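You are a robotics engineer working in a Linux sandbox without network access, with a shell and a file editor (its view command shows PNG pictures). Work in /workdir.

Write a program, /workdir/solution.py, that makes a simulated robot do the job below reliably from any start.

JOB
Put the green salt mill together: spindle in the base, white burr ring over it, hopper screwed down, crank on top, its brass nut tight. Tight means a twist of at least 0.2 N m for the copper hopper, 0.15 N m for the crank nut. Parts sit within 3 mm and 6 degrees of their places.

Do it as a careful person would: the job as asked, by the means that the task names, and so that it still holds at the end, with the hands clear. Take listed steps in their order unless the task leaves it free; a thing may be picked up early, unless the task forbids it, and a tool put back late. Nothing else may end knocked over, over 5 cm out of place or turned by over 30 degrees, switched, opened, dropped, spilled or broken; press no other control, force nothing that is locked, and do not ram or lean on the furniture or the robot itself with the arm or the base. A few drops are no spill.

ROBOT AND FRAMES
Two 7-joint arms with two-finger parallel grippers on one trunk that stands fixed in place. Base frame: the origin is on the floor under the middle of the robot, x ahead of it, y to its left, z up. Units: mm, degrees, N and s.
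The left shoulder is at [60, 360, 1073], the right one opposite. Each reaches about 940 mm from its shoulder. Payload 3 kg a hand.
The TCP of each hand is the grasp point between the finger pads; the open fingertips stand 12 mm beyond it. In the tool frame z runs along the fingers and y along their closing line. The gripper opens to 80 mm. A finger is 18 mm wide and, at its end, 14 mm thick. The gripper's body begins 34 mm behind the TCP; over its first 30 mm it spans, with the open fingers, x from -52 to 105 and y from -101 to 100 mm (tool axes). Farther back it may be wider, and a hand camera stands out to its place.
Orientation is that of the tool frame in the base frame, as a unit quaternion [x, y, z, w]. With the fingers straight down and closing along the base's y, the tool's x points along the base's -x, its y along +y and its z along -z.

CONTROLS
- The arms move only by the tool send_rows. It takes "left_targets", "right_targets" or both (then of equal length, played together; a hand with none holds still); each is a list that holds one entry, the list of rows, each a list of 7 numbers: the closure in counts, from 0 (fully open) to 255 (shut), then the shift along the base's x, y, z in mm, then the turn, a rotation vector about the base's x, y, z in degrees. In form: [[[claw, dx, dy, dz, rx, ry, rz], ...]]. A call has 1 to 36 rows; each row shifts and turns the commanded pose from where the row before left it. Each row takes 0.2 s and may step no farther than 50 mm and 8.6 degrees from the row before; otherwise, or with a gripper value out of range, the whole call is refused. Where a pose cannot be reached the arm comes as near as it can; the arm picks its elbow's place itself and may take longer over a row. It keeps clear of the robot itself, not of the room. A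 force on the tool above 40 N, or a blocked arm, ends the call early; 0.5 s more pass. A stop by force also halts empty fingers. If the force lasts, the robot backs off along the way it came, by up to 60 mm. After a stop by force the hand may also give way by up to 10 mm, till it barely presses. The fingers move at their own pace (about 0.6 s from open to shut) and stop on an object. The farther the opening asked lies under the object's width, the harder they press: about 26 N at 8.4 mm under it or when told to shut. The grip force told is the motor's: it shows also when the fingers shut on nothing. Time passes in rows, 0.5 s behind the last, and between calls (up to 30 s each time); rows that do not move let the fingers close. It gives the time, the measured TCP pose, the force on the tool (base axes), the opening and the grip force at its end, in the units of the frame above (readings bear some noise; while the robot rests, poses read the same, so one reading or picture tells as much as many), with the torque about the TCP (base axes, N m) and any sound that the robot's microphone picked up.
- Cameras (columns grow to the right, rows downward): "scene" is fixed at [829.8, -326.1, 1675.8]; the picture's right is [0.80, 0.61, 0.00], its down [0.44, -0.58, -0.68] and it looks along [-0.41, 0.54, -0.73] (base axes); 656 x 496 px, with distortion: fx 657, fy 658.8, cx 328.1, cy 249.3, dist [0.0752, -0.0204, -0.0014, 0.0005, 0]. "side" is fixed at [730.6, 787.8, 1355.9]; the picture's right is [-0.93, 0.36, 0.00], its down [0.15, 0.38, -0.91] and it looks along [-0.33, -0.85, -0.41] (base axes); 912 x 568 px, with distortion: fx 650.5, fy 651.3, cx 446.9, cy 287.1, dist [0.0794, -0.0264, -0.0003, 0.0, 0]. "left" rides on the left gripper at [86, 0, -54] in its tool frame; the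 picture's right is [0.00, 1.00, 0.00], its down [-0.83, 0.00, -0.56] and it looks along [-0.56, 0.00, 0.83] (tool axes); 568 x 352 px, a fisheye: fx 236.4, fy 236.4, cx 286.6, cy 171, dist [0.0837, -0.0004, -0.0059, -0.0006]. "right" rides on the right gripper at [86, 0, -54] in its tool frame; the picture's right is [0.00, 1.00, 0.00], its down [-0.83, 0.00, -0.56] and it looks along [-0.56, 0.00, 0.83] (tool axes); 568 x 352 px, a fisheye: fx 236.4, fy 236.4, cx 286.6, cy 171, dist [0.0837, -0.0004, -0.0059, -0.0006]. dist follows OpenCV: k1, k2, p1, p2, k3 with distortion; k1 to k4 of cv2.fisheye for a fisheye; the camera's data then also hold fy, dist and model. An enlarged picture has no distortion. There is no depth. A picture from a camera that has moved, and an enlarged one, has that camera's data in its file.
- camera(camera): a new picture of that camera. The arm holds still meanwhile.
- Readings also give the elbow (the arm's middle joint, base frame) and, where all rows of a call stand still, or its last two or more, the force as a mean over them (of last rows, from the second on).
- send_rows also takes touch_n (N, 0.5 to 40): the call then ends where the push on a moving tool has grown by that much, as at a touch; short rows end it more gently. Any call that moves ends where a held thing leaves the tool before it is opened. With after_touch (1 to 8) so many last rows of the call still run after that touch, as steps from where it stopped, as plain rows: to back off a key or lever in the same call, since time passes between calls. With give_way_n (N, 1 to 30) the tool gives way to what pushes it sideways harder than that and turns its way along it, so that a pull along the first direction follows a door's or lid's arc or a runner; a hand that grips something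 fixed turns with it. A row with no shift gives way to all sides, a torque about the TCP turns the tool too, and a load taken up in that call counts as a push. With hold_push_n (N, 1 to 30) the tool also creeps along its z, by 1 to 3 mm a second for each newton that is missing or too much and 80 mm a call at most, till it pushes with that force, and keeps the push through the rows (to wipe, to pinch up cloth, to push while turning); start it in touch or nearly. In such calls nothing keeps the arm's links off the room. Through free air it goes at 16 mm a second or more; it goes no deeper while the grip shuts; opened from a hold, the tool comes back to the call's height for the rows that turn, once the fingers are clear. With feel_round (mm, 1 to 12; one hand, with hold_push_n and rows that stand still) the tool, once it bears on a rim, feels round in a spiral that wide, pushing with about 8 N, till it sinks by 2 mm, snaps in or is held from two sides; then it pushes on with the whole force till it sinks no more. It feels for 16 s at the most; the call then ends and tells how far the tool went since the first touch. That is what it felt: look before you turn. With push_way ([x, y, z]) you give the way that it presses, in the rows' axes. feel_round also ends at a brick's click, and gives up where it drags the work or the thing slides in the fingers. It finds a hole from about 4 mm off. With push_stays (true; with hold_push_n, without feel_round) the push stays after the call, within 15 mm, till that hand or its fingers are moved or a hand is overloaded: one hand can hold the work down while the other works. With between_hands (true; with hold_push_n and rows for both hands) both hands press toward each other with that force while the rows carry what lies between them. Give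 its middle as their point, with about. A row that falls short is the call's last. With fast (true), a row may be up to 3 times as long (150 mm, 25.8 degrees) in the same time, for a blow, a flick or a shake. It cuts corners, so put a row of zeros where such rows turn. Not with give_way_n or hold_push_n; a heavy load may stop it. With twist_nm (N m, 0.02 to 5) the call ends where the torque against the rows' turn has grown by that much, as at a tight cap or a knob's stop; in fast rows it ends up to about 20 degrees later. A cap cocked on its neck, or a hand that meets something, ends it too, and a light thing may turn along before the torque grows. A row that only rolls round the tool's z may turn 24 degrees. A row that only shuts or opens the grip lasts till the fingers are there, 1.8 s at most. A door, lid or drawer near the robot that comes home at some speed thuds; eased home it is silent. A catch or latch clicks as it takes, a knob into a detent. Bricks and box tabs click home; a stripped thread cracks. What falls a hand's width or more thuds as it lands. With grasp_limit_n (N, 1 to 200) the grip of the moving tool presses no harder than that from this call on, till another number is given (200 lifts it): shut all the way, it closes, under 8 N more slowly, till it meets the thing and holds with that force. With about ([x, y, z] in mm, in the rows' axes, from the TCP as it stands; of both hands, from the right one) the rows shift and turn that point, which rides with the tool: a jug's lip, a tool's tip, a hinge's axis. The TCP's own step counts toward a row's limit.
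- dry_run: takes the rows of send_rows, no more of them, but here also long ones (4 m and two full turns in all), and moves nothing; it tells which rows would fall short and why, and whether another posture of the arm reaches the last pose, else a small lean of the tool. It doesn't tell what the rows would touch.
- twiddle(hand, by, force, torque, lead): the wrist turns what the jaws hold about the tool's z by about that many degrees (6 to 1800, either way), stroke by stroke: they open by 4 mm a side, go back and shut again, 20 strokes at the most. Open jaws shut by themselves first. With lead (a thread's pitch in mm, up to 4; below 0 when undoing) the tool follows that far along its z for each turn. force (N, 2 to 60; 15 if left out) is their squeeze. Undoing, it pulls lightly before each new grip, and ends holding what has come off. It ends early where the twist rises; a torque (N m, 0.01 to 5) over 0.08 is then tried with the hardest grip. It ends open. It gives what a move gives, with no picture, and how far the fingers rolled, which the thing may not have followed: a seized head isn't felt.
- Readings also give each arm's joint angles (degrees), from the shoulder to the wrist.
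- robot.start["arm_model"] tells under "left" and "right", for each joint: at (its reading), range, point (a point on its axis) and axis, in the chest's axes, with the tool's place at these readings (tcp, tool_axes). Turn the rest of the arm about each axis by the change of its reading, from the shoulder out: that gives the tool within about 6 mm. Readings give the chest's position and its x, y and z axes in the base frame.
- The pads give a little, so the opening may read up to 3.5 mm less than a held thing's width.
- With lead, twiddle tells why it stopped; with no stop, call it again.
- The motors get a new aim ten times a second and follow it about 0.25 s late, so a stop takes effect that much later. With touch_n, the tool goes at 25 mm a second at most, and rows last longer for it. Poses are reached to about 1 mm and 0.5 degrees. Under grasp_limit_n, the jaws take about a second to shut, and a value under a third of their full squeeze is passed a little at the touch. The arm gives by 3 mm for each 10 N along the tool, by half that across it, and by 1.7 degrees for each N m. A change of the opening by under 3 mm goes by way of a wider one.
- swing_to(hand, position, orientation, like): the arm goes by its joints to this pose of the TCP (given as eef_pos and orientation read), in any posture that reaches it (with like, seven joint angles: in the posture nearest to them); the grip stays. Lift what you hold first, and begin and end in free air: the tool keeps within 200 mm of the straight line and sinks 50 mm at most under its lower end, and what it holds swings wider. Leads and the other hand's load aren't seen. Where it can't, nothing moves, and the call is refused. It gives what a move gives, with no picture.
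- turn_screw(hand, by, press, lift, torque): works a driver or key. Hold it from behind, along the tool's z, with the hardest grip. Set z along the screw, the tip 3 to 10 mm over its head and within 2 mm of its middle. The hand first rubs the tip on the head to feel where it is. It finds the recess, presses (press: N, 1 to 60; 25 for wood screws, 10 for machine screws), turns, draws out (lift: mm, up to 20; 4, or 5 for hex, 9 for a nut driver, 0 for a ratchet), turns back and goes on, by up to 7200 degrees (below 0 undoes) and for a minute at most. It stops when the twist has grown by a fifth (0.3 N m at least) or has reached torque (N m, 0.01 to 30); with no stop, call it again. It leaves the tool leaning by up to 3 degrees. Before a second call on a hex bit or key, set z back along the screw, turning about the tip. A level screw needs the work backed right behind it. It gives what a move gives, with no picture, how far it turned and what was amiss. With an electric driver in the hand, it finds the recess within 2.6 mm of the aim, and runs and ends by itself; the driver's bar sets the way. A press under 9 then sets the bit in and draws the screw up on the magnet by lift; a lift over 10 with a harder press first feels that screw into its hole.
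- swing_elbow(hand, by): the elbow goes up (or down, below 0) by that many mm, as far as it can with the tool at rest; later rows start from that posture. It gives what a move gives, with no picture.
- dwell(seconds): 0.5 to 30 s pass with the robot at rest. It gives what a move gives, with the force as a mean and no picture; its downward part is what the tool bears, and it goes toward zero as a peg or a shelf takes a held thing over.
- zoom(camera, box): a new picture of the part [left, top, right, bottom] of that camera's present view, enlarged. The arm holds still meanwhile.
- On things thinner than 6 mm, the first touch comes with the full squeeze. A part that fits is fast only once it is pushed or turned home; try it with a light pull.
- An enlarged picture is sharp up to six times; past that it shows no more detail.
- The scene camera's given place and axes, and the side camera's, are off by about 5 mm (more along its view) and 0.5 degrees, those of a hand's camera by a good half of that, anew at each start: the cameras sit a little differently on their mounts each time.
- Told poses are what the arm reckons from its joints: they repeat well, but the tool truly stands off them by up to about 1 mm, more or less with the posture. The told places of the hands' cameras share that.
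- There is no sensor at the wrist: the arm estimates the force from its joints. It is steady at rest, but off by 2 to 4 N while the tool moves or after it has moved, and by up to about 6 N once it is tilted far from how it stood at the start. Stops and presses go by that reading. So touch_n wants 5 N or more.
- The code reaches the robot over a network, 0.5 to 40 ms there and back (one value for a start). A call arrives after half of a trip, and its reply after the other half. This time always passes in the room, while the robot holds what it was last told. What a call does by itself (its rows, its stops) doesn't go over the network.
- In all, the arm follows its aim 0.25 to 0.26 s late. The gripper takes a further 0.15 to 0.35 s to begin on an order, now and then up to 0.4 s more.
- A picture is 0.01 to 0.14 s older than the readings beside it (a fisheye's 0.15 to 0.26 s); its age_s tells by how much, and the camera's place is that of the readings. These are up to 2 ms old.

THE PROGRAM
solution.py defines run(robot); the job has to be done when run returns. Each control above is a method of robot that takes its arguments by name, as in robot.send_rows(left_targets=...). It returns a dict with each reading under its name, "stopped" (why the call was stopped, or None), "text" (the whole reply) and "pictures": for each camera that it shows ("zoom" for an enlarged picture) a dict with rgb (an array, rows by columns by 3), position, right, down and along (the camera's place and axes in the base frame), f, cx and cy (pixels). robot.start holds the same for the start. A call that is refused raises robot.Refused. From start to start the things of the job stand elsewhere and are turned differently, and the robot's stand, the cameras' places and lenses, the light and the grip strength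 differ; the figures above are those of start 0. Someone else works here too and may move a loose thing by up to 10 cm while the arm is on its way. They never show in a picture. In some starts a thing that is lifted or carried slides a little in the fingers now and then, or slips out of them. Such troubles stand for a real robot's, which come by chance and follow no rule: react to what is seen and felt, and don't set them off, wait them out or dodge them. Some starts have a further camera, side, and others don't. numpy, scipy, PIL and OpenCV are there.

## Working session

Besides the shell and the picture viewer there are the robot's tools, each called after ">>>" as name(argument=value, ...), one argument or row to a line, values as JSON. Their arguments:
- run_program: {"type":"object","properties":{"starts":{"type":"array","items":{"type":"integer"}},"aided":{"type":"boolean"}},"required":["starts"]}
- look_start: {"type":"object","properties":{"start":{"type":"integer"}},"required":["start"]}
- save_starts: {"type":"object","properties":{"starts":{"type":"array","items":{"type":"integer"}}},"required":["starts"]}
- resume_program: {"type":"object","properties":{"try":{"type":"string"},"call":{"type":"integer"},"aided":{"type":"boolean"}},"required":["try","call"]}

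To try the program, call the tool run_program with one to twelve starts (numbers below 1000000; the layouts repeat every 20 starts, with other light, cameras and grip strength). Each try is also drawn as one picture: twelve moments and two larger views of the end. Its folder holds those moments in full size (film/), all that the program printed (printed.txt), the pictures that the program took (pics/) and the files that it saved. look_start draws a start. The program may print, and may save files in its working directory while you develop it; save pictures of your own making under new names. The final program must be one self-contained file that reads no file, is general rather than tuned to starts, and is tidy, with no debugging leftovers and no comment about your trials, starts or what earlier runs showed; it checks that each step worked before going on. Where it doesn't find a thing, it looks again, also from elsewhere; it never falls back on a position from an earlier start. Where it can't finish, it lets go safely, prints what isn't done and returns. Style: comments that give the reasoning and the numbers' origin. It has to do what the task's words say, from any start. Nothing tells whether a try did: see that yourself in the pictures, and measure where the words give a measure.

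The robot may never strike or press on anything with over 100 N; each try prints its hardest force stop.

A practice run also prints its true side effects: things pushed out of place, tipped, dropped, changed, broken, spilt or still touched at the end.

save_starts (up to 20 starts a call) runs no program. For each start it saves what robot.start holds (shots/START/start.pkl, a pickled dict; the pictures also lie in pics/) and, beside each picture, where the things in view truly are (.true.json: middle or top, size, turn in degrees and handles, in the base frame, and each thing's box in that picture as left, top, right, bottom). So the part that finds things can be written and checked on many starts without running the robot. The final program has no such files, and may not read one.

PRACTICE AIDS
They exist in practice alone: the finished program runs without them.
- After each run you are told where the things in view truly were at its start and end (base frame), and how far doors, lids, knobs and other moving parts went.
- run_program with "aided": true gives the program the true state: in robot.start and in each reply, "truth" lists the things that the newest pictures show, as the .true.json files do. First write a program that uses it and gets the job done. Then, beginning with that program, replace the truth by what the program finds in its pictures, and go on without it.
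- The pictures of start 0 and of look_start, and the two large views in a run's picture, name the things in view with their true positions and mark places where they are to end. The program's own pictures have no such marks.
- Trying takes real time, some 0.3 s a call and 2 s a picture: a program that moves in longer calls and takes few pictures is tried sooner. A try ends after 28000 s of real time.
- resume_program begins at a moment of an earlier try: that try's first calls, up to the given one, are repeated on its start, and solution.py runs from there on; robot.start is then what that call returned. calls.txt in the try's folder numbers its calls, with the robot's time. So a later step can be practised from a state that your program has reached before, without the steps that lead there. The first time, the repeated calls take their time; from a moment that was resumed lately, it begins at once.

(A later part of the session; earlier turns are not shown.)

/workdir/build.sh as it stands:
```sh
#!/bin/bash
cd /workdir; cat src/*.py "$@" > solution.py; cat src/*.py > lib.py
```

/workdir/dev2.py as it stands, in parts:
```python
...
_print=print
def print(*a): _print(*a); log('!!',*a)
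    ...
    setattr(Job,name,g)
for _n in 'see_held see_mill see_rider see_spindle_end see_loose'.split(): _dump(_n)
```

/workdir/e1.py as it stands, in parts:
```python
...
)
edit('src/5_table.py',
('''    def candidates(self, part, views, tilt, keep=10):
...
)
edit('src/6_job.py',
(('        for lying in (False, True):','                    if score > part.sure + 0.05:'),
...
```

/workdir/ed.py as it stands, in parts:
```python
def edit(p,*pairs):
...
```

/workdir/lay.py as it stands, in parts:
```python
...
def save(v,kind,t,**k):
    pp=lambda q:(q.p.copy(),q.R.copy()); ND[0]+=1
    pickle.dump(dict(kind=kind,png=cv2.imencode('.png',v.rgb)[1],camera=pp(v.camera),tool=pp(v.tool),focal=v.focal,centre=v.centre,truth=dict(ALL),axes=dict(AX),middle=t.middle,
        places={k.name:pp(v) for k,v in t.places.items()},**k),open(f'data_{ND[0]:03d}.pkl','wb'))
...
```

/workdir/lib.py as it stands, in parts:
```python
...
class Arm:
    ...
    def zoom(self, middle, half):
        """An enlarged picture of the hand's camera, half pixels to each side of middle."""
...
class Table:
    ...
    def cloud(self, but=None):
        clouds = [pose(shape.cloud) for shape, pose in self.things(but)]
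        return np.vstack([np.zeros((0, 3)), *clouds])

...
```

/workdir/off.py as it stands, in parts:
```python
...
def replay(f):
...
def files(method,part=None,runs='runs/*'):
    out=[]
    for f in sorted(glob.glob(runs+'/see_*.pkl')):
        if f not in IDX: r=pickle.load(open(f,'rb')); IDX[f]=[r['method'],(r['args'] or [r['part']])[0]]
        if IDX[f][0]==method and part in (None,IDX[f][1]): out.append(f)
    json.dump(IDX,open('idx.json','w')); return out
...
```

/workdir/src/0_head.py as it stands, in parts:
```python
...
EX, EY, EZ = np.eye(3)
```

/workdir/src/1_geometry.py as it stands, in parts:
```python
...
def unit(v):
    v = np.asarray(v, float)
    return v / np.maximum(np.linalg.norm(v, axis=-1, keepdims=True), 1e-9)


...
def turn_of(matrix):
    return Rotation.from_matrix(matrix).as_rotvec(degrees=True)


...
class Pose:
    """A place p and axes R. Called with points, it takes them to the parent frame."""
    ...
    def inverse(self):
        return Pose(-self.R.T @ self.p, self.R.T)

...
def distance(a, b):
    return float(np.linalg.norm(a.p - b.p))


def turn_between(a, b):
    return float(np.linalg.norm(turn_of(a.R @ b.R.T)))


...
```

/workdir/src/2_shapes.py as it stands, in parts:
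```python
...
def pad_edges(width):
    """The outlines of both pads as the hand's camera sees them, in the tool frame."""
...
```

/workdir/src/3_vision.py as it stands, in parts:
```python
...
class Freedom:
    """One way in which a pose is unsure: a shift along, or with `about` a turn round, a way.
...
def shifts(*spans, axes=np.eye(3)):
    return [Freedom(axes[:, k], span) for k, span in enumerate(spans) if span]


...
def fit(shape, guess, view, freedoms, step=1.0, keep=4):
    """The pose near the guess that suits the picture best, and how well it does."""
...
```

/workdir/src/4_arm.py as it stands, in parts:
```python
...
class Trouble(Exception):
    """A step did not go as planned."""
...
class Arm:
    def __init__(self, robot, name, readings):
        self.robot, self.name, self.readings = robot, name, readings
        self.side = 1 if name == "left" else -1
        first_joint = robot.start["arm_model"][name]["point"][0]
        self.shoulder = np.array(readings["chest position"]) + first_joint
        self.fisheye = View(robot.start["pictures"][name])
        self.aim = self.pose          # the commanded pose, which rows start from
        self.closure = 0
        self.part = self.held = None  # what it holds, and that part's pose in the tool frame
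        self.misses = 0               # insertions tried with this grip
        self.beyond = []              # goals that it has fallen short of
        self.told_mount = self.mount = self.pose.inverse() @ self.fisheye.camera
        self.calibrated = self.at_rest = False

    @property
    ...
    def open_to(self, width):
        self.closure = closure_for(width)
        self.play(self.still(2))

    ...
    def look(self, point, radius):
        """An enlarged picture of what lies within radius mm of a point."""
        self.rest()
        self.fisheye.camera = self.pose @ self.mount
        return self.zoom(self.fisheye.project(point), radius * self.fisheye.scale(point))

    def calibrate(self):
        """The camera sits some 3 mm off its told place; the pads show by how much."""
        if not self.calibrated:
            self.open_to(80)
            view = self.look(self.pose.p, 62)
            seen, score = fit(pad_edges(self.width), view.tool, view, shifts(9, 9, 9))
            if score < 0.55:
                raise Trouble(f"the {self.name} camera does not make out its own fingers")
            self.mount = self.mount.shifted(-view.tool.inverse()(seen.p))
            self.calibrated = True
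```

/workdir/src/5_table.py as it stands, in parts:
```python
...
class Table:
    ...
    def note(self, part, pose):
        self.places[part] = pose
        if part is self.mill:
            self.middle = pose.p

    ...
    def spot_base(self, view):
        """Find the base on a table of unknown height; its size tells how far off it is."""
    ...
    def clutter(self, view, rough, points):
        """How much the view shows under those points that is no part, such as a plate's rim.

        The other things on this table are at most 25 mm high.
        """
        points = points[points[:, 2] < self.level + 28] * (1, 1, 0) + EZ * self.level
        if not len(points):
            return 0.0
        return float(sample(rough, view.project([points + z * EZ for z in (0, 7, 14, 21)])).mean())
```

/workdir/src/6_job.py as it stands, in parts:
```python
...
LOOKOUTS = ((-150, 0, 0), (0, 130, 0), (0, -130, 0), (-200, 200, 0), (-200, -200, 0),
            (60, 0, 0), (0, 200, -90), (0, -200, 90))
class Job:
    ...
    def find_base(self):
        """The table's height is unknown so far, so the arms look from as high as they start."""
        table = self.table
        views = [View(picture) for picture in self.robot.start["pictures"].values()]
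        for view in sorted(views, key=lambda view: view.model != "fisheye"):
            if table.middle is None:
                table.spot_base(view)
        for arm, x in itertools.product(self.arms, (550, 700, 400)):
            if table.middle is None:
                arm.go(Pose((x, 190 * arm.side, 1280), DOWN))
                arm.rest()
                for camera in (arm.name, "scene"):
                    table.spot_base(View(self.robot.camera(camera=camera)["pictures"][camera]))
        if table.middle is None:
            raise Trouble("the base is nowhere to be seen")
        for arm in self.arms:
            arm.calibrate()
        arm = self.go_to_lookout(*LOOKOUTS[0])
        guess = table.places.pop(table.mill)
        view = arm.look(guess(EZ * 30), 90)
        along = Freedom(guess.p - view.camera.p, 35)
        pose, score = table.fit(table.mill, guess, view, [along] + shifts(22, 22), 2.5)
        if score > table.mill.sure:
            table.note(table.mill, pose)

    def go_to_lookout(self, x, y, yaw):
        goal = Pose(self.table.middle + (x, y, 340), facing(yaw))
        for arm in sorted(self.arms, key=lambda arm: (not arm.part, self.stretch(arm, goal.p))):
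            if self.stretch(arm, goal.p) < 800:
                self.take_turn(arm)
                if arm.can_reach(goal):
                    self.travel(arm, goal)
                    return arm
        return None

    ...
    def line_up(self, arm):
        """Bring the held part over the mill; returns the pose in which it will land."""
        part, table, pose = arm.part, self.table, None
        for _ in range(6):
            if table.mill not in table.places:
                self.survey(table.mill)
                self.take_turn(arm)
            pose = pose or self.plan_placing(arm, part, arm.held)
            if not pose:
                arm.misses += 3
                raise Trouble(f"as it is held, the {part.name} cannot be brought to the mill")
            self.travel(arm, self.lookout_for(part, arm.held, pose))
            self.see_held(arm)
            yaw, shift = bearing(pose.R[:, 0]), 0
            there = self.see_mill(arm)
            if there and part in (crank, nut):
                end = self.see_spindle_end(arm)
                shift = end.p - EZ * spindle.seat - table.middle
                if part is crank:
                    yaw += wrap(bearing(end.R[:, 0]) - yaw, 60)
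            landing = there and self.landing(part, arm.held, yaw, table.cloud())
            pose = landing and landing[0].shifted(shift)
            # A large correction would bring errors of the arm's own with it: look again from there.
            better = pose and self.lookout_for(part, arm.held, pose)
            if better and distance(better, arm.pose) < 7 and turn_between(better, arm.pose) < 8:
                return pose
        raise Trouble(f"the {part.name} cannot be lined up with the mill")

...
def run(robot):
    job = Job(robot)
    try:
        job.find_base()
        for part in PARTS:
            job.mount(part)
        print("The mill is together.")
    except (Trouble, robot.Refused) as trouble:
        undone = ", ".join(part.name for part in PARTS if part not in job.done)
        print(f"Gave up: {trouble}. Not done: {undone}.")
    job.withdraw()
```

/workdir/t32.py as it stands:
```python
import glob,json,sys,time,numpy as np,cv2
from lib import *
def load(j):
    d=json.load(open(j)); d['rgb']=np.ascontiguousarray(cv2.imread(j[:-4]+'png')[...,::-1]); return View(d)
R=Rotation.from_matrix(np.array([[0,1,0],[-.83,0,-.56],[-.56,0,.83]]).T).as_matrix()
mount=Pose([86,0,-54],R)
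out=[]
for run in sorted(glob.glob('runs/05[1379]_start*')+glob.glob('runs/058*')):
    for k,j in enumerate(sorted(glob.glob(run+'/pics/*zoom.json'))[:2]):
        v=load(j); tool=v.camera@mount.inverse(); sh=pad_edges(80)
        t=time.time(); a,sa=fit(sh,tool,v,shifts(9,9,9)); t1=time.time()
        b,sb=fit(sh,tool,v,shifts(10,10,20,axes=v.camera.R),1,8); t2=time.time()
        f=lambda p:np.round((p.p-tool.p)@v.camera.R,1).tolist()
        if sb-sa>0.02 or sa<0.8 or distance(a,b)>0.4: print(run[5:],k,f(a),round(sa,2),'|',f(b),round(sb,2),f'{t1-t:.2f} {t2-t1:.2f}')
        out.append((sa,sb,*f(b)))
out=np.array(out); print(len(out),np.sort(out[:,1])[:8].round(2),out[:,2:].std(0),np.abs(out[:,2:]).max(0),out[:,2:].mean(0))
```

View /workdir/v/a.png

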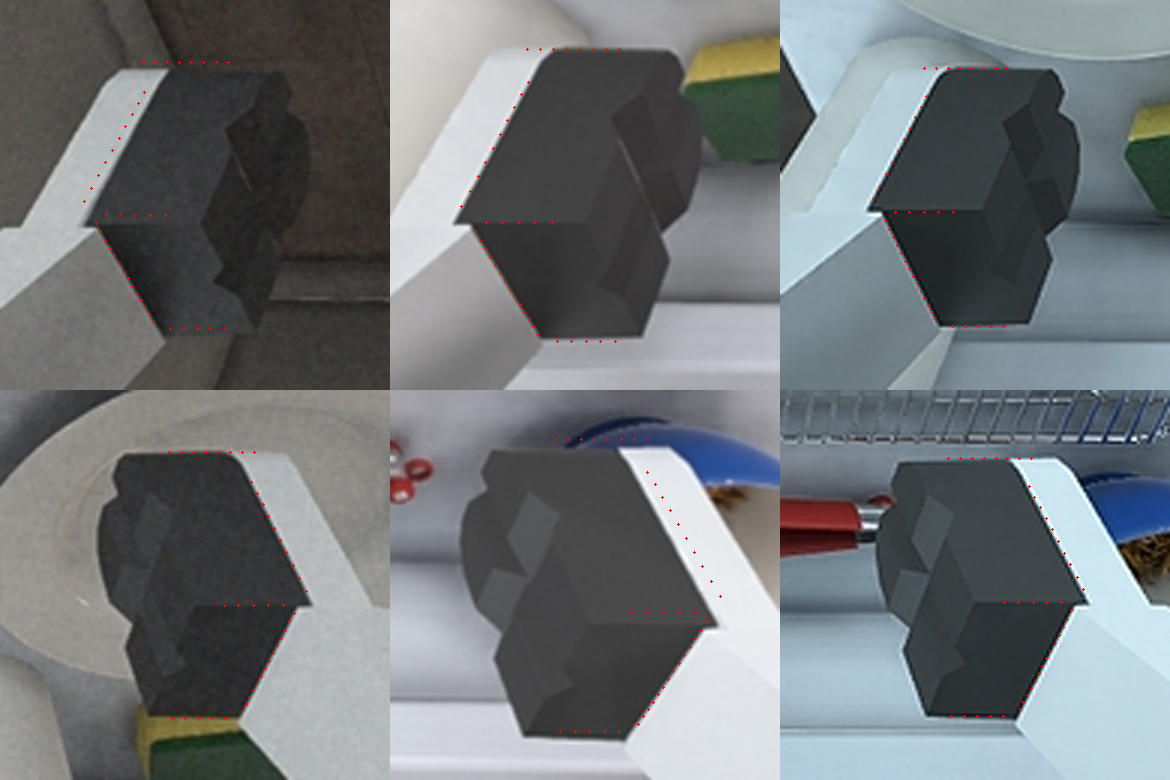

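```bash
cd /workdir && cat off.py; cat > t34.py <<'E'
exec(open('t32.py').read().split('out=[]')[0])
import pickle
out=[];M={}
for run in sorted(glob.glob('runs/05[1379]_start*')+glob.glob('runs/058*')):
    for k,j in enumerate(sorted(glob.glob(run+'/pics/*zoom.json'))[:2]):
        v=load(j); tool=v.camera@mount.inverse(); sh=pad_edges(80); c=v.camera
        a,sa=fit(sh,tool,v,shifts(9,9,9))
        b,sb=fit(sh,tool,v,[Freedom(c.axis,1.2,c.p)]+shifts(9,9,9))
        d,sd=fit(sh,tool,v,[Freedom(c.axis,1.2,c.p),Freedom(c.R[:,1],0.8,c.p)]+shifts(9,9,9))
        rb=turn_of(b.R@tool.R.T)@c.R; rd=turn_of(d.R@tool.R.T)@c.R
        out.append((sa,sb,sd,rb[2],rd[2],rd[1],distance(a,b)))
        M[run,('left','right')[k]]=[(m.p,m.R) for m in (x.inverse()@c for x in (a,b,d))],rb[2]
out=np.array(out); print(np.sort(out[:,:3],0)[:6].round(2).T, np.median(out[:,:3],0), out[:,3:].std(0).round(2),out[:,3:].mean(0).round(2),np.abs(out[:,3:]).max(0).round(2))
pickle.dump(M,open('mounts.pkl','wb'))
E
python3 t34.py
```

```text
"""Offline replay of see_* records."""
from dev import *
import lib, glob, sys, time, json
BYNAME={p.name:p for p in PARTS+(block,)}; KEY={'burr ring':'ring'}
class FakeArm:
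    def __init__(s,r):
        s.r=r; s.name=r['arm']; s.part=r['part'] and BYNAME[r['part']]; s.held=r['part'] and Pose(*r['held']); s.width=r['width']; s.pose=Pose(*r['pose'])
    def look(s,*a):
        r=s.r; v=View(dict(rgb=cv2.imdecode(r['png'],1),position=r['camera'][0],right=r['camera'][1][:,0],down=r['camera'][1][:,1],along=r['camera'][1][:,2],f=r['focal'][0],fy=r['focal'][1],cx=r['centre'][0],cy=r['centre'][1]))
        v.tool=Pose(*r['tool']); v.hand=[(Shape(boxes=PALM+fingers(s.width)),v.tool)]
        if s.part: v.hand.append((s.part.shape,v.tool@s.held))
        s.view=v; return v
def load(f):
    r=pickle.load(open(f,'rb')); j=Job.__new__(Job); t=j.table=Table(); t.note(t.mill,Pose(r['middle']))
    for p in (ring,hopper)[:r['nfixed']]: t.riders[p]=None; t.fix(p)
    for k,v in r['places'].items():
        if k!='mill': t.places[BYNAME[k]]=Pose(*v)
    t.riders={BYNAME[k]:Pose(*v) for k,v in r['riders'].items()}
    a=FakeArm(r); j.arms=[a,a]; j.done=[]; j.look_round=lambda *a:None
    return r,j,a
SC=[]
_fit=lib.fit
def fit2(*a,**k):
    p,s=_fit(*a,**k); SC.append((p,s)); return p,s
lib.fit=fit2
def replay(f):
    r,j,a=load(f); m=r['method']; SC.clear(); args=[BYNAME[n] for n in r['args']]; err=''
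    try: out=getattr(j,m)(a,*args)
    except Trouble as e: out=None; err=str(e)
    t=j.table; part=args[0] if args else a.part if m=='see_held' else spindle if m=='see_spindle_end' else t.mill
    shape=SPINDLE_END if m=='see_spindle_end' else part.shape
    if err or out is False: pose=SC[-1][0]
    else: pose={'see_held':lambda:a.view.tool@a.held,'see_mill':lambda:t.places[t.mill],'see_rider':lambda:Pose(t.middle)@(out or Pose())}.get(m,lambda:out)()
    score=next((s for p,s in SC[::-1] if np.allclose(p.p,pose.p,atol=1e-3)),-1)
    tr=r['truth'].get('base' if part is t.mill else KEY.get(part.name,part.name))
    e=np.array(tr['centre'])-pose(EZ*35 if part is t.mill else part.middle) if tr else np.full(3,np.nan)
    R=Pose(*r['tool']).R; ex=unit(R[:,0]*(1,1,0)); ey=np.cross(EZ,ex)
    return dict(f=f,m=m,part=part.name,e=np.array([e@ex,e@ey,e[2]]),tilt=(tr or {}).get('tilt'),est=angle_between(pose.axis,EZ),score=score,err=err,view=a.view,shape=shape,pose=pose,all=[round(s,2) for _,s in SC])
def files(method,part=None,runs='runs/*'):
    out=[]
    for f in sorted(glob.glob(runs+'/see_*.pkl')):
        if f not in IDX: r=pickle.load(open(f,'rb')); IDX[f]=[r['method'],(r['args'] or [r['part']])[0]]
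        if IDX[f][0]==method and part in (None,IDX[f][1]): out.append(f)
    json.dump(IDX,open('idx.json','w')); return out
try: IDX=json.load(open('idx.json'))
except Exception: IDX={}
def line(o): return f"{o['f'][5:-4].replace('_start','/').replace('/see_',':')} {o['part']:8s} e={np.round(o['e'],1).tolist()} tilt {o['tilt']}/{o['est']:.1f} s={o['score']:.2f} {o['all']} {o['err']}"
if __name__=='__main__':
    part=sys.argv[2] if len(sys.argv)>2 and sys.argv[2]!='-' else None
    L=[]
    for f in files(sys.argv[1],part and {'ring':'burr ring'}.get(part,part),'runs/'+(sys.argv[3] if len(sys.argv)>3 else '*')):
        o=replay(f); print(line(o))
        if len(L)<12: L.append(draw(o['view'],[(o['shape'],o['pose'])],o['f'][5:-4]))
    sheet(L,4,450)
[[0.67 0.67 0.77 0.78 0.78 0.79]
 [0.78 0.81 0.81 0.81 0.81 0.82]
 [0.78 0.81 0.81 0.82 0.82 0.82]] [0.86925042 0.88727279 0.88853577] [0.2  0.25 0.48 0.14] [ 0.02  0.05 -0.07  0.08] [0.61 0.83 0.87 0.95]
```

```bash
cd /workdir && ./build.sh dev2.py && cat > t35.py <<'E'
from off import *
M=pickle.load(open('mounts.pkl','rb')); rows=[]
for m in ('see_mill','see_loose'):
  for f in files(m,None,'runs/05[379]_*'):
    r=pickle.load(open(f,'rb')); key=(f.rsplit('/',1)[0],r['arm'])
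    if key not in M: continue
    o=replay(f)
    if o['err'] or o['score']<.55 or not np.isfinite(o['e']).all() or np.abs(o['e']).max()>6: continue
    tool=Pose(*r['tool']); ex=unit(tool.R[:,0]*(1,1,0)); ey=np.cross(EZ,ex)
    ma,mb,md=(Pose(*x) for x in M[key][0]); P=o['pose'](o['shape'].cloud.mean(0))
    rows.append([m=='see_mill',o['e'][1],*[((tool@x@ma.inverse()@tool.inverse())(P)-P)@ey for x in (mb,md)]])
rows=np.array(rows); np.save('t35.npy',rows)
for k in (1,0):
    q=rows[rows[:,0]==k]; e=q[:,1]
    print(k,len(q),'std',e.std().round(2),'roll',(e-q[:,2]).std().round(2),'slope',np.polyfit(q[:,2],e,1).round(2),'roll+yaw',(e-q[:,3]).std().round(2),np.polyfit(q[:,3],e,1).round(2),q[:,2:].std(0).round(2))
E
time python3 t35.py
```

```text
1 425 std 0.62 roll 0.54 slope [1.05 0.05] roll+yaw 0.83 [0.29 0.07] [0.3  0.84]
0 184 std 0.43 roll 0.44 slope [0.42 0.1 ] roll+yaw 0.51 [0.01 0.1 ] [0.09 0.27]
real	7m2.457s
user	6m55.737s
sys	0m4.823s
```

```bash
cd /workdir && python3 - <<'E'
from ed import edit
edit('src/4_arm.py',
 ("        self.calibrated = self.at_rest = False\n","        self.at_rest = False\n"),
 (("    def calibrate(self):",None),'''    def calibrate(self):
        """The camera sits some 3 mm and 0.3 degrees off its told pose; the pads show by how much.

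        Of its turns, only the roll looks different from a shift.
        """
        for width in (80, 60, 40):
            self.open_to(width)
            view = self.look(self.pose.p, 62)
            camera = view.camera
            freedoms = [Freedom(camera.axis, 1.2, camera.p)] + shifts(8, 8, 13, axes=camera.R)
            seen, score = fit(pad_edges(self.width), view.tool, view, freedoms)
            if score > 0.6:
                self.mount = seen.inverse() @ camera
                return
        raise Trouble(f"the {self.name} camera does not make out its own fingers")


'''))
edit('src/5_table.py',
 ("        The other things on this table are at most 25 mm high.\n","        Within the hand's span of the parts, other things are flat: a plate is 25 mm high.\n"))
edit('src/6_job.py',
 (("        for arm in self.arms:\n            arm.calibrate()","    def go_to_lookout"),'''
    def find_level(self):
        """The base's size, seen from close by, tells the table's height."""
        table = self.table
        for arm in filter(None, itertools.starmap(self.go_to_lookout, LOOKOUTS)):
            view = arm.look(table.middle + EZ * 30, 90)
            freedoms = [Freedom(table.middle - view.camera.p, 35)] + shifts(22, 22)
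            pose, score = table.fit(table.mill, Pose(table.middle), view, freedoms, 2.5)
            if score > table.mill.sure:
                table.note(table.mill, pose)
                return
            # Someone may have moved it meanwhile.
            table.spot_base(arm.look(table.middle, 220))
        raise Trouble("the base cannot be made out from close by")

'''),
 ("        job.find_base()\n","        job.find_base()\n        for arm in job.arms:\n            arm.calibrate()\n        job.find_level()\n"),
 ("""            if better and distance(better, arm.pose) < 7 and turn_between(better, arm.pose) < 8:
                return pose
""","""            if not better:
                pose = None
            elif distance(better, arm.pose) < 7 and turn_between(better, arm.pose) < 8:
                return pose
"""))
E
sed -n '/def find_base/,/def search/p' src/6_job.py
cat > x_moved.py <<'E'

def run(robot):
    job=Job(robot); job.find_base(); t=job.table
    for arm in job.arms: arm.calibrate(); _print(arm.name,np.round((arm.told_mount.inverse()@arm.mount).p,1),np.round(turn_of((arm.told_mount.inverse()@arm.mount).R),2))
    t.note(t.mill,Pose(t.middle+(-60,75,0))); job.find_level(); _print(np.round(t.middle,1), time.process_time())
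E
./build.sh dev2.py x_moved.py; python3 -c "import solution"
```

```text
    def find_base(self):
        """The table's height is unknown so far, so the arms look from as high as they start."""
        table = self.table
        views = [View(picture) for picture in self.robot.start["pictures"].values()]
        for view in sorted(views, key=lambda view: view.model != "fisheye"):
            if table.middle is None:
                table.spot_base(view)
        for arm, x in itertools.product(self.arms, (550, 700, 400)):
            if table.middle is None:
                arm.go(Pose((x, 190 * arm.side, 1280), DOWN))
                arm.rest()
                for camera in (arm.name, "scene"):
                    table.spot_base(View(self.robot.camera(camera=camera)["pictures"][camera]))
        if table.middle is None:
            raise Trouble("the base is nowhere to be seen")

    def find_level(self):
        """The base's size, seen from close by, tells the table's height."""
        table = self.table
        for arm in filter(None, itertools.starmap(self.go_to_lookout, LOOKOUTS)):
            view = arm.look(table.middle + EZ * 30, 90)
            freedoms = [Freedom(table.middle - view.camera.p, 35)] + shifts(22, 22)
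            pose, score = table.fit(table.mill, Pose(table.middle), view, freedoms, 2.5)
            if score > table.mill.sure:
                table.note(table.mill, pose)
                return
            # Someone may have moved it meanwhile.
            table.spot_base(arm.look(table.middle, 220))
        raise Trouble("the base cannot be made out from close by")

    def go_to_lookout(self, x, y, yaw):
        goal = Pose(self.table.middle + (x, y, 340), facing(yaw))
        for arm in sorted(self.arms, key=lambda arm: (not arm.part, self.stretch(arm, goal.p))):
            if self.stretch(arm, goal.p) < 800:
                self.take_turn(arm)
                if arm.can_reach(goal):
                    self.travel(arm, goal)
                    return arm
        return None

    def search(self, arm, views):
```

>>> run_program(
  starts=[64,57,63],
  aided=true,
)

```text
start 64: the program ran to its end; ended at 22 s after 16 calls; force stops 0; side effects: none; picture: runs/060_start64/film.png
truly, at the start (base frame, mm): salt mill base middle [618.0, -67.0, 953.0], turned -85.0 degrees; burr spindle middle [618.0, 145.0, 976.0], turned -21.0 degrees; burr ring middle [500.0, -11.0, 929.0], turned -110.0 degrees; mill crank middle [545.0, 90.0, 937.0], turned -71.0 degrees; copper hopper middle [614.0, -228.0, 955.0], turned 115.0 degrees; crank nut middle [537.0, -188.0, 926.0], turned -43.0 degrees; spindle block middle [647.0, 75.0, 928.0], turned -90.0 degrees
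truly, at the end (base frame, mm): salt mill base middle [618.0, -67.0, 953.0], turned -85.0 degrees; burr spindle middle [618.0, 145.0, 976.0], turned -21.0 degrees; burr ring middle [500.0, -11.0, 929.0], turned -110.0 degrees; mill crank middle [545.0, 90.0, 937.0], turned -71.0 degrees; copper hopper middle [614.0, -228.0, 955.0], turned 115.0 degrees; crank nut middle [537.0, -188.0, 926.0], turned -43.0 degrees; spindle block middle [647.0, 75.0, 928.0], turned -90.0 degrees; dinner plate middle [845.0, -70.0, 930.0], turned -90.0 degrees
left [-0.1  1.7  1. ] [0.   0.   0.08]
right [ 3.4 -1.6 -0.3] [-0.   -0.    0.55]
[616.1 -67.1 916.6] 9.050134546

start 57: the program ran to its end; ended at 24 s after 16 calls; force stops 0; side effects: none; picture: runs/060_start57/film.png
truly, at the start (base frame, mm): salt mill base middle [507.0, 100.0, 953.0], turned -90.0 degrees; burr spindle middle [445.0, 160.0, 928.0], turned -70.0 degrees; burr ring middle [437.0, 5.0, 929.0], turned 86.0 degrees; mill crank middle [443.0, 291.0, 937.0], turned 126.0 degrees; copper hopper middle [549.0, -33.0, 955.0], turned -34.0 degrees; crank nut middle [416.0, 125.0, 926.0], turned 70.0 degrees; spindle block middle [549.0, 226.0, 928.0], turned -89.0 degrees; cooling rack middle [755.0, 440.0, 927.0], turned -90.0 degrees; dinner plate middle [745.0, 80.0, 930.0], turned -90.0 degrees
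truly, at the end (base frame, mm): salt mill base middle [507.0, 100.0, 953.0], turned -90.0 degrees; burr spindle middle [445.0, 160.0, 928.0], turned -70.0 degrees; burr ring middle [437.0, 5.0, 929.0], turned 86.0 degrees; mill crank middle [443.0, 291.0, 937.0], turned 126.0 degrees; copper hopper middle [549.0, -33.0, 955.0], turned -34.0 degrees; crank nut middle [416.0, 125.0, 926.0], turned 70.0 degrees; spindle block middle [549.0, 226.0, 928.0], turned -89.0 degrees; dinner plate middle [745.0, 80.0, 930.0], turned -90.0 degrees
left [-1.8 -1.4  7.8] [ 0.   -0.   -0.68]
right [0.4 1.4 5.2] [-0.    0.   -0.16]
[506.4  99.4 916.7] 9.777255414

start 63: the program ran to its end; ended at 22 s after 16 calls; force stops 0; side effects: none; picture: runs/060_start63/film.png
truly, at the start (base frame, mm): salt mill base middle [644.0, -77.0, 953.0], turned 118.0 degrees; burr spindle middle [686.0, 188.0, 976.0], turned -86.0 degrees; burr ring middle [560.0, -223.0, 929.0], turned -66.0 degrees; mill crank middle [592.0, 35.0, 937.0], turned -5.0 degrees; copper hopper middle [686.0, -213.0, 955.0], turned 41.0 degrees; crank nut middle [604.0, 88.0, 926.0], turned 10.0 degrees; spindle block middle [697.0, 75.0, 928.0], turned -90.0 degrees
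truly, at the end (base frame, mm): salt mill base middle [644.0, -77.0, 953.0], turned 118.0 degrees; burr spindle middle [686.0, 188.0, 976.0], turned -86.0 degrees; burr ring middle [560.0, -223.0, 929.0], turned -66.0 degrees; mill crank middle [592.0, 35.0, 937.0], turned -5.0 degrees; copper hopper middle [686.0, -213.0, 955.0], turned 41.0 degrees; crank nut middle [604.0, 88.0, 926.0], turned 10.0 degrees; spindle block middle [697.0, 75.0, 928.0], turned -90.0 degrees; dinner plate middle [895.0, -70.0, 930.0], turned -90.0 degrees
left [ 6.   1.  -1.4] [ 0. -0.  0.]
right [-2.6  0.3  3.6] [-0.    0.    0.06]
[643.7 -77.2 918.4] 9.412886077
```

```bash
cd /workdir && ./build.sh && cp solution.py final_061.py && cp -r src src_061 && python3 -c "import solution" && grep -n "truth\|open(\|pickle\|dev" solution.py | head; awk 'length>100' solution.py | wc -l
```

```text
0
```

>>> run_program(
  starts=[100,101,102,103,104,105,106,107,108,109],
)

```text
start 100: the program ran to its end; ended at 840 s after 347 calls; force stops 0; side effects: none; picture: runs/061_start100/film.png
truly, at the start (base frame, mm): salt mill base middle [527.0, 154.0, 953.0], turned -92.0 degrees; burr spindle middle [494.0, 263.0, 976.0], turned -29.0 degrees; burr ring middle [514.0, 5.0, 929.0], turned 69.0 degrees; mill crank middle [436.0, 176.0, 937.0], turned -89.0 degrees; copper hopper middle [589.0, 11.0, 955.0], turned 10.0 degrees; crank nut middle [602.0, 341.0, 926.0], turned -10.0 degrees; spindle block middle [597.0, 275.0, 928.0], turned -90.0 degrees; cooling rack middle [805.0, 490.0, 927.0], turned -90.0 degrees; dinner plate middle [795.0, 130.0, 930.0], turned -90.0 degrees
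truly, at the end (base frame, mm): salt mill base middle [528.0, 155.0, 953.0], turned -103.0 degrees; burr spindle middle [528.0, 155.0, 1019.0], turned -11.0 degrees; burr ring middle [527.0, 155.0, 985.0], turned -117.0 degrees; mill crank middle [546.0, 118.0, 1077.0], turned -64.0 degrees; copper hopper middle [528.0, 155.0, 1015.0], turned -62.0 degrees; crank nut middle [528.0, 154.0, 1077.0], turned -71.0 degrees
truly, parts that move: end drawer slides from 0 (shut) to 400 (open) mm: 0 at the start, 0 to 0 on the way, 0 at the end; linen drawer slides from 0 (shut) to 400 (open) mm: 0 at the start, 0 to 0 on the way, 0 at the end
The mill is together.

start 101: the program ran to its end; ended at 784 s after 331 calls; force stops 0; side effects: none; picture: runs/061_start101/film.png
truly, at the start (base frame, mm): salt mill base middle [570.0, 63.0, 953.0], turned -93.0 degrees; burr spindle middle [561.0, 256.0, 976.0], turned -159.0 degrees; burr ring middle [491.0, -91.0, 929.0], turned 86.0 degrees; mill crank middle [507.0, 224.0, 937.0], turned 84.0 degrees; copper hopper middle [595.0, -69.0, 955.0], turned 46.0 degrees; crank nut middle [514.0, -35.0, 926.0], turned 104.0 degrees; spindle block middle [597.0, 175.0, 928.0], turned -90.0 degrees; cooling rack middle [805.0, 390.0, 927.0], turned -90.0 degrees; dinner plate middle [795.0, 30.0, 930.0], turned -90.0 degrees
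truly, at the end (base frame, mm): salt mill base middle [570.0, 63.0, 953.0], turned -102.0 degrees; burr spindle middle [570.0, 63.0, 1019.0], turned 99.0 degrees; burr ring middle [570.0, 63.0, 985.0], turned 93.0 degrees; mill crank middle [582.0, 23.0, 1077.0], turned -74.0 degrees; copper hopper middle [570.0, 63.0, 1015.0], turned -7.0 degrees; crank nut middle [570.0, 62.0, 1077.0], turned -93.0 degrees
truly, parts that move: end drawer slides from 0 (shut) to 400 (open) mm: 0 at the start, 0 to 0 on the way, 0 at the end; linen drawer slides from 0 (shut) to 400 (open) mm: 0 at the start, 0 to 0 on the way, 0 at the end
The mill is together.

start 102: the program ran to its end; ended at 1018 s after 447 calls; force stops 0; side effects: none; picture: runs/061_start102/film.png
truly, at the start (base frame, mm): salt mill base middle [488.0, 90.0, 953.0], turned -97.0 degrees; burr spindle middle [434.0, 160.0, 928.0], turned -85.0 degrees; burr ring middle [546.0, -53.0, 929.0], turned 55.0 degrees; mill crank middle [426.0, 271.0, 937.0], turned 86.0 degrees; copper hopper middle [457.0, -93.0, 955.0], turned -55.0 degrees; crank nut middle [569.0, 316.0, 926.0], turned -123.0 degrees; spindle block middle [507.0, 230.0, 928.0], turned -96.0 degrees; dinner plate middle [745.0, 80.0, 930.0], turned -90.0 degrees; cooling rack middle [755.0, 440.0, 927.0], turned -90.0 degrees; end drawer middle [575.0, 128.0, 770.0], slid to 0.0 (shut 0.0, open 400.0); kitchen roll middle [945.0, -35.0, 1033.0], turned -90.0 degrees
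truly, at the end (base frame, mm): salt mill base middle [488.0, 90.0, 953.0], turned -113.0 degrees; burr spindle middle [488.0, 90.0, 1019.0], turned 77.0 degrees; burr ring middle [488.0, 90.0, 985.0], turned -135.0 degrees; mill crank middle [484.0, 49.0, 1077.0], turned -95.0 degrees; copper hopper middle [488.0, 90.0, 1015.0], turned -132.0 degrees; crank nut middle [488.0, 90.0, 1077.0], turned 107.0 degrees; spindle block middle [507.0, 230.0, 928.0], turned -96.0 degrees
truly, parts that move: end drawer slides from 0 (shut) to 400 (open) mm: 0 at the start, 0 to 0 on the way, 0 at the end
spindle: as it is held, the spindle cannot be brought to the mill
spindle: the spindle slipped out of the fingers
burr ring: the burr ring slipped out of the fingers
The mill is together.

start 103: the program ran to its end; ended at 887 s after 392 calls; force stops 0; side effects: none; picture: runs/061_start103/film.png
truly, at the start (base frame, mm): salt mill base middle [644.0, -77.0, 953.0], turned 118.0 degrees; burr spindle middle [686.0, 188.0, 976.0], turned -86.0 degrees; burr ring middle [560.0, -223.0, 929.0], turned -66.0 degrees; mill crank middle [592.0, 35.0, 937.0], turned -5.0 degrees; copper hopper middle [686.0, -213.0, 955.0], turned 41.0 degrees; crank nut middle [604.0, 88.0, 926.0], turned 10.0 degrees; spindle block middle [697.0, 75.0, 928.0], turned -90.0 degrees; dinner plate middle [895.0, -70.0, 930.0], turned -90.0 degrees; cooling rack middle [905.0, 290.0, 927.0], turned -90.0 degrees; end drawer middle [725.0, -22.0, 770.0], slid to 0.0 (shut 0.0, open 400.0)
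truly, at the end (base frame, mm): salt mill base middle [645.0, -76.0, 953.0], turned 115.0 degrees; burr spindle middle [644.0, -77.0, 1019.0], turned 146.0 degrees; burr ring middle [645.0, -76.0, 985.0], turned -144.0 degrees; mill crank middle [647.0, -118.0, 1077.0], turned -86.0 degrees; copper hopper middle [645.0, -76.0, 1015.0], turned -22.0 degrees; crank nut middle [645.0, -78.0, 1077.0], turned 170.0 degrees
truly, parts that move: end drawer slides from 0 (shut) to 400 (open) mm: 0 at the start, 0 to 0 on the way, 0 at the end; linen drawer slides from 0 (shut) to 400 (open) mm: 0 at the start, 0 to 0 on the way, 0 at the end
nut: the nut is no longer there
nut: the nut slipped out of the fingers
The mill is together.

start 104: the program ran to its end; ended at 898 s after 370 calls; force stops 0; side effects: none; picture: runs/061_start104/film.png
truly, at the start (base frame, mm): salt mill base middle [618.0, -67.0, 953.0], turned -85.0 degrees; burr spindle middle [618.0, 145.0, 976.0], turned -21.0 degrees; burr ring middle [500.0, -11.0, 929.0], turned -110.0 degrees; mill crank middle [545.0, 90.0, 937.0], turned -71.0 degrees; copper hopper middle [614.0, -228.0, 955.0], turned 115.0 degrees; crank nut middle [537.0, -188.0, 926.0], turned -43.0 degrees; spindle block middle [647.0, 75.0, 928.0], turned -90.0 degrees; cooling rack middle [855.0, 290.0, 927.0], turned -90.0 degrees; dinner plate middle [845.0, -70.0, 930.0], turned -90.0 degrees
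truly, at the end (base frame, mm): salt mill base middle [618.0, -67.0, 953.0], turned -99.0 degrees; burr spindle middle [618.0, -66.0, 1019.0], turned -17.0 degrees; burr ring middle [618.0, -67.0, 985.0], turned -166.0 degrees; mill crank middle [603.0, -27.0, 1077.0], turned 110.0 degrees; copper hopper middle [618.0, -67.0, 1015.0], turned 49.0 degrees; crank nut middle [618.0, -66.0, 1077.0], turned -107.0 degrees
truly, parts that move: end drawer slides from 0 (shut) to 400 (open) mm: 0 at the start, 0 to 0 on the way, 0 at the end; linen drawer slides from 0 (shut) to 400 (open) mm: 0 at the start, 0 to 0 on the way, 0 at the end
The mill is together.

start 105: the program ran to its end; ended at 806 s after 313 calls; force stops 0; side effects: none; picture: runs/061_start105/film.png
truly, at the start (base frame, mm): salt mill base middle [511.0, -8.0, 953.0], turned -102.0 degrees; burr spindle middle [482.0, 93.0, 976.0], turned -17.0 degrees; burr ring middle [393.0, -15.0, 929.0], turned 74.0 degrees; mill crank middle [424.0, 236.0, 937.0], turned -128.0 degrees; copper hopper middle [486.0, -130.0, 955.0], turned -98.0 degrees; crank nut middle [562.0, 242.0, 926.0], turned 72.0 degrees; spindle block middle [547.0, 125.0, 928.0], turned -90.0 degrees; cooling rack middle [755.0, 340.0, 927.0], turned -90.0 degrees; dinner plate middle [745.0, -20.0, 930.0], turned -90.0 degrees; sponge middle [970.0, 30.0, 934.0]; end drawer middle [575.0, 28.0, 770.0], slid to 0.0 (shut 0.0, open 400.0)
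truly, at the end (base frame, mm): salt mill base middle [510.0, -9.0, 953.0], turned -110.0 degrees; burr spindle middle [510.0, -9.0, 1019.0], turned -42.0 degrees; burr ring middle [511.0, -9.0, 985.0], turned 98.0 degrees; mill crank middle [507.0, -50.0, 1077.0], turned -94.0 degrees; copper hopper middle [510.0, -9.0, 1015.0], turned -178.0 degrees; crank nut middle [510.0, -10.0, 1077.0], turned -72.0 degrees
truly, parts that move: end drawer slides from 0 (shut) to 400 (open) mm: 0 at the start, 0 to 0 on the way, 0 at the end; linen drawer slides from 0 (shut) to 400 (open) mm: 0 at the start, 0 to 0 on the way, 0 at the end
The mill is together.

start 106: the program ran to its end; ended at 801 s after 325 calls; force stops 0; side effects: none; picture: runs/061_start106/film.png
truly, at the start (base frame, mm): salt mill base middle [422.0, 50.0, 953.0], turned -42.0 degrees; burr spindle middle [530.0, 202.0, 976.0], turned 27.0 degrees; burr ring middle [555.0, -190.0, 929.0], turned 56.0 degrees; mill crank middle [438.0, 178.0, 937.0], turned -20.0 degrees; copper hopper middle [489.0, -102.0, 955.0], turned 25.0 degrees; crank nut middle [463.0, -180.0, 926.0], turned -124.0 degrees; spindle block middle [547.0, 125.0, 928.0], turned -90.0 degrees; cooling rack middle [755.0, 340.0, 927.0], turned -90.0 degrees
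truly, at the end (base frame, mm): salt mill base middle [422.0, 50.0, 953.0], turned -44.0 degrees; burr spindle middle [422.0, 50.0, 1019.0], turned -79.0 degrees; burr ring middle [422.0, 50.0, 985.0], turned -108.0 degrees; mill crank middle [409.0, 89.0, 1077.0], turned 108.0 degrees; copper hopper middle [422.0, 50.0, 1015.0], turned -37.0 degrees; crank nut middle [422.0, 51.0, 1077.0], turned 82.0 degrees
truly, parts that move: end drawer slides from 0 (shut) to 400 (open) mm: 0 at the start, 0 to 0 on the way, 0 at the end; linen drawer slides from 0 (shut) to 400 (open) mm: 0 at the start, 0 to 0 on the way, 0 at the end
The mill is together.

start 107: the program ran to its end; ended at 834 s after 348 calls; force stops 0; side effects: none; picture: runs/061_start107/film.png
truly, at the start (base frame, mm): salt mill base middle [576.0, 70.0, 953.0], turned 89.0 degrees; burr spindle middle [499.0, 178.0, 976.0], turned -60.0 degrees; burr ring middle [471.0, -40.0, 929.0], turned 5.0 degrees; mill crank middle [489.0, 234.0, 937.0], turned 176.0 degrees; copper hopper middle [570.0, -51.0, 955.0], turned 67.0 degrees; crank nut middle [527.0, -126.0, 926.0], turned 50.0 degrees; spindle block middle [597.0, 175.0, 928.0], turned -90.0 degrees; cooling rack middle [805.0, 390.0, 927.0], turned -90.0 degrees
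truly, at the end (base frame, mm): salt mill base middle [575.0, 71.0, 953.0], turned 78.0 degrees; burr spindle middle [575.0, 71.0, 1019.0], turned 51.0 degrees; burr ring middle [575.0, 71.0, 985.0], turned 170.0 degrees; mill crank middle [555.0, 107.0, 1077.0], turned 119.0 degrees; copper hopper middle [575.0, 71.0, 1015.0], turned -33.0 degrees; crank nut middle [575.0, 72.0, 1077.0], turned 81.0 degrees
truly, parts that move: end drawer slides from 0 (shut) to 400 (open) mm: 0 at the start, 0 to 0 on the way, 0 at the end; linen drawer slides from 0 (shut) to 400 (open) mm: 0 at the start, 0 to 0 on the way, 0 at the end
The mill is together.

start 108: the program ran to its end; ended at 817 s after 339 calls; force stops 0; side effects: none; picture: runs/061_start108/film.png
truly, at the start (base frame, mm): salt mill base middle [485.0, 257.0, 953.0], turned 2.0 degrees; burr spindle middle [616.0, 358.0, 976.0], turned 78.0 degrees; burr ring middle [507.0, 15.0, 929.0], turned -31.0 degrees; mill crank middle [504.0, 420.0, 937.0], turned -68.0 degrees; copper hopper middle [597.0, 66.0, 955.0], turned 44.0 degrees; crank nut middle [582.0, 166.0, 926.0], turned 111.0 degrees; spindle block middle [597.0, 275.0, 928.0], turned -90.0 degrees; dinner plate middle [795.0, 130.0, 930.0], turned -90.0 degrees
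truly, at the end (base frame, mm): salt mill base middle [484.0, 257.0, 953.0], turned -11.0 degrees; burr spindle middle [484.0, 257.0, 1019.0], turned 176.0 degrees; burr ring middle [484.0, 257.0, 985.0], turned 18.0 degrees; mill crank middle [508.0, 223.0, 1077.0], turned -56.0 degrees; copper hopper middle [484.0, 257.0, 1015.0], turned -27.0 degrees; crank nut middle [485.0, 256.0, 1077.0], turned -153.0 degrees; spindle block middle [597.0, 275.0, 928.0], turned -90.0 degrees; dinner plate middle [795.0, 130.0, 930.0], turned -90.0 degrees; end drawer middle [625.0, 178.0, 770.0], slid to 0.0 (shut 0.0, open 400.0)
truly, parts that move: end drawer slides from 0 (shut) to 400 (open) mm: 0 at the start, 0 to 0 on the way, 0 at the end; linen drawer slides from 0 (shut) to 400 (open) mm: 0 at the start, 0 to 0 on the way, 0 at the end
nut: the left arm fell short of its goal
nut: the left arm fell short of its goal
nut: the left arm fell short of its goal
nut: the left arm fell short of its goal
nut: the left arm fell short of its goal
nut: the left arm fell short of its goal
nut: the left arm fell short of its goal
nut: the left arm fell short of its goal
nut: the left arm fell short of its goal
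nut: the left arm fell short of its goal
nut: the left arm fell short of its goal
nut: the left arm fell short of its goal
Gave up: the nut could not be mounted. Not done: nut.
While withdrawing: the left arm fell short of its goal
While withdrawing: the left arm fell short of its goal
While withdrawing: the left arm fell short of its goal

start 109: the program ran to its end; ended at 875 s after 372 calls; force stops 0; side effects: none; picture: runs/061_start109/film.png
truly, at the start (base frame, mm): salt mill base middle [580.0, -27.0, 953.0], turned -82.0 degrees; burr spindle middle [471.0, 150.0, 976.0], turned 176.0 degrees; burr ring middle [496.0, -150.0, 929.0], turned 165.0 degrees; mill crank middle [517.0, 141.0, 937.0], turned -87.0 degrees; copper hopper middle [598.0, -148.0, 955.0], turned 72.0 degrees; crank nut middle [569.0, 190.0, 926.0], turned 85.0 degrees; spindle block middle [597.0, 125.0, 928.0], turned -90.0 degrees; dinner plate middle [795.0, -20.0, 930.0], turned -90.0 degrees; cooling rack middle [805.0, 340.0, 927.0], turned -90.0 degrees; end drawer middle [625.0, 28.0, 770.0], slid to 0.0 (shut 0.0, open 400.0)
truly, at the end (base frame, mm): salt mill base middle [580.0, -27.0, 953.0], turned -98.0 degrees; burr spindle middle [579.0, -27.0, 1019.0], turned 133.0 degrees; burr ring middle [580.0, -26.0, 985.0], turned 124.0 degrees; mill crank middle [573.0, -68.0, 1077.0], turned -99.0 degrees; copper hopper middle [580.0, -27.0, 1015.0], turned -5.0 degrees; crank nut middle [580.0, -27.0, 1077.0], turned -47.0 degrees
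truly, parts that move: end drawer slides from 0 (shut) to 400 (open) mm: 0 at the start, 0 to 0 on the way, 0 at the end; linen drawer slides from 0 (shut) to 400 (open) mm: 0 at the start, 0 to 0 on the way, 0 at the end
burr ring: the burr ring is no longer there
The mill is together.
```

```bash
cd /workdir; tail -75 runs/061_start108/calls.txt | awk '{printf "%s | ", $0} NR%6==0{print ""}'; ls runs/061_start108 runs/061_start108/film; ls runs/061_start108/pics | tail -4; cat res.py
```

```text
265 522.8 s dwell | 266 525.2 s send_rows | 267 526.5 s dwell | 268 527.9 s send_rows | 269 529.6 s send_rows | 270 531.0 s dwell | 
271 531.0 s zoom | 272 532.2 s zoom | 273 532.4 s zoom | 274 533.0 s dry_run | 275 534.8 s send_rows | 276 541.9 s send_rows | 
277 544.5 s send_rows | 278 545.5 s send_rows | 279 546.4 s send_rows | 280 549.4 s send_rows | 281 550.7 s dwell | 282 618.4 s twiddle | 
283 619.8 s dwell | 284 619.8 s zoom | 285 620.7 s send_rows | 286 622.1 s dwell | 287 687.4 s twiddle | 288 688.7 s dwell | 
289 688.7 s zoom | 290 689.7 s send_rows | 291 691.0 s dwell | 292 692.1 s send_rows | 293 693.5 s dwell | 294 763.6 s twiddle | 
295 765.0 s dwell | 296 765.0 s zoom | 297 766.8 s send_rows | 298 767.5 s send_rows | 299 768.9 s dwell | 300 770.2 s dwell | 
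301 771.1 s send_rows | 302 773.1 s send_rows | 303 775.7 s send_rows | 304 780.4 s send_rows | 305 781.6 s send_rows | 306 783.3 s send_rows | 
307 784.3 s send_rows | 308 785.0 s send_rows | 309 786.4 s dwell | 310 787.7 s dwell | 311 788.8 s send_rows | 312 790.2 s dwell | 
313 790.9 s send_rows | 314 792.3 s dwell | 315 793.0 s send_rows | 316 794.4 s dwell | 317 795.1 s send_rows | 318 796.4 s dwell | 
319 797.2 s send_rows | 320 798.5 s dwell | 321 799.3 s send_rows | 322 800.6 s dwell | 323 801.4 s send_rows | 324 802.7 s dwell | 
325 803.5 s send_rows | 326 804.8 s dwell | 327 805.5 s send_rows | 328 806.9 s dwell | 329 807.6 s send_rows | 330 808.4 s send_rows | 
331 809.7 s dwell | 332 810.5 s send_rows | 333 811.2 s send_rows | 334 812.6 s dwell | 335 813.3 s send_rows | 336 814.1 s send_rows | 
337 815.4 s dwell | 338 816.2 s send_rows | 339 816.9 s send_rows | runs/061_start108:
calls.txt
film
film.png
pics
printed.txt
solution.py

runs/061_start108/film:
00_0s.png
01_26s.png
02_56s.png
03_82s.png
04_105s.png
05_138s.png
06_188s.png
07_239s.png
08_370s.png
09_464s.png
10_618s.png
11_817s.png
331_zoom.json
331_zoom.png
339_zoom.json
339_zoom.png


# ======================= resume harness =======================
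def run(robot):
    st=dict(robot.start); st.update(robot.dwell(seconds=0.5)); pics={}; tr={}
    for c in ('left','right','scene'):
        r=robot.camera(camera=c); pics[c]=r['pictures'][c]
        for t in r.get('truth',[]): tr[t['name'].split()[-1]]=t
    st['pictures']=pics; st.setdefault('arm_model',{'left':{'point':[[60,360,0]]},'right':{'point':[[60,-360,0]]}})
    robot.start=st; job=Job(robot); t=job.table; t.note(t.mill,Pose((*tr['base']['centre'][:2],918)))
    for part in PARTS[:4]:
        q=tr.get(part.name.split()[-1])
        if q is None or (apart(q['centre'],t.middle)<45 and abs(q['centre'][2]-918-part.seat-part.middle[2])<(9 if part is crank else 4)):
            t.riders[part]=Pose(EZ*part.seat,turn(EZ*(q or {}).get('yaw',0))); job.done.append(part)
            if part in (ring,hopper): t.fix(part)
        else: break
    log('done',[p.name for p in job.done])
    try:
        for a in job.arms: job.rise(a); a.calibrate()
        job.go_to_lookout(*LOOKOUTS[0]); a=job.active
        job.search(a,[a.zoom(a.fisheye.centre+(s,-10),100) for s in (-72,72)])
        for part in PARTS:
            if part not in job.done: job.mount(part)
        print("The mill is together.")
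    except (Trouble, robot.Refused) as trouble: print('Gave up',trouble)
    job.withdraw()
```

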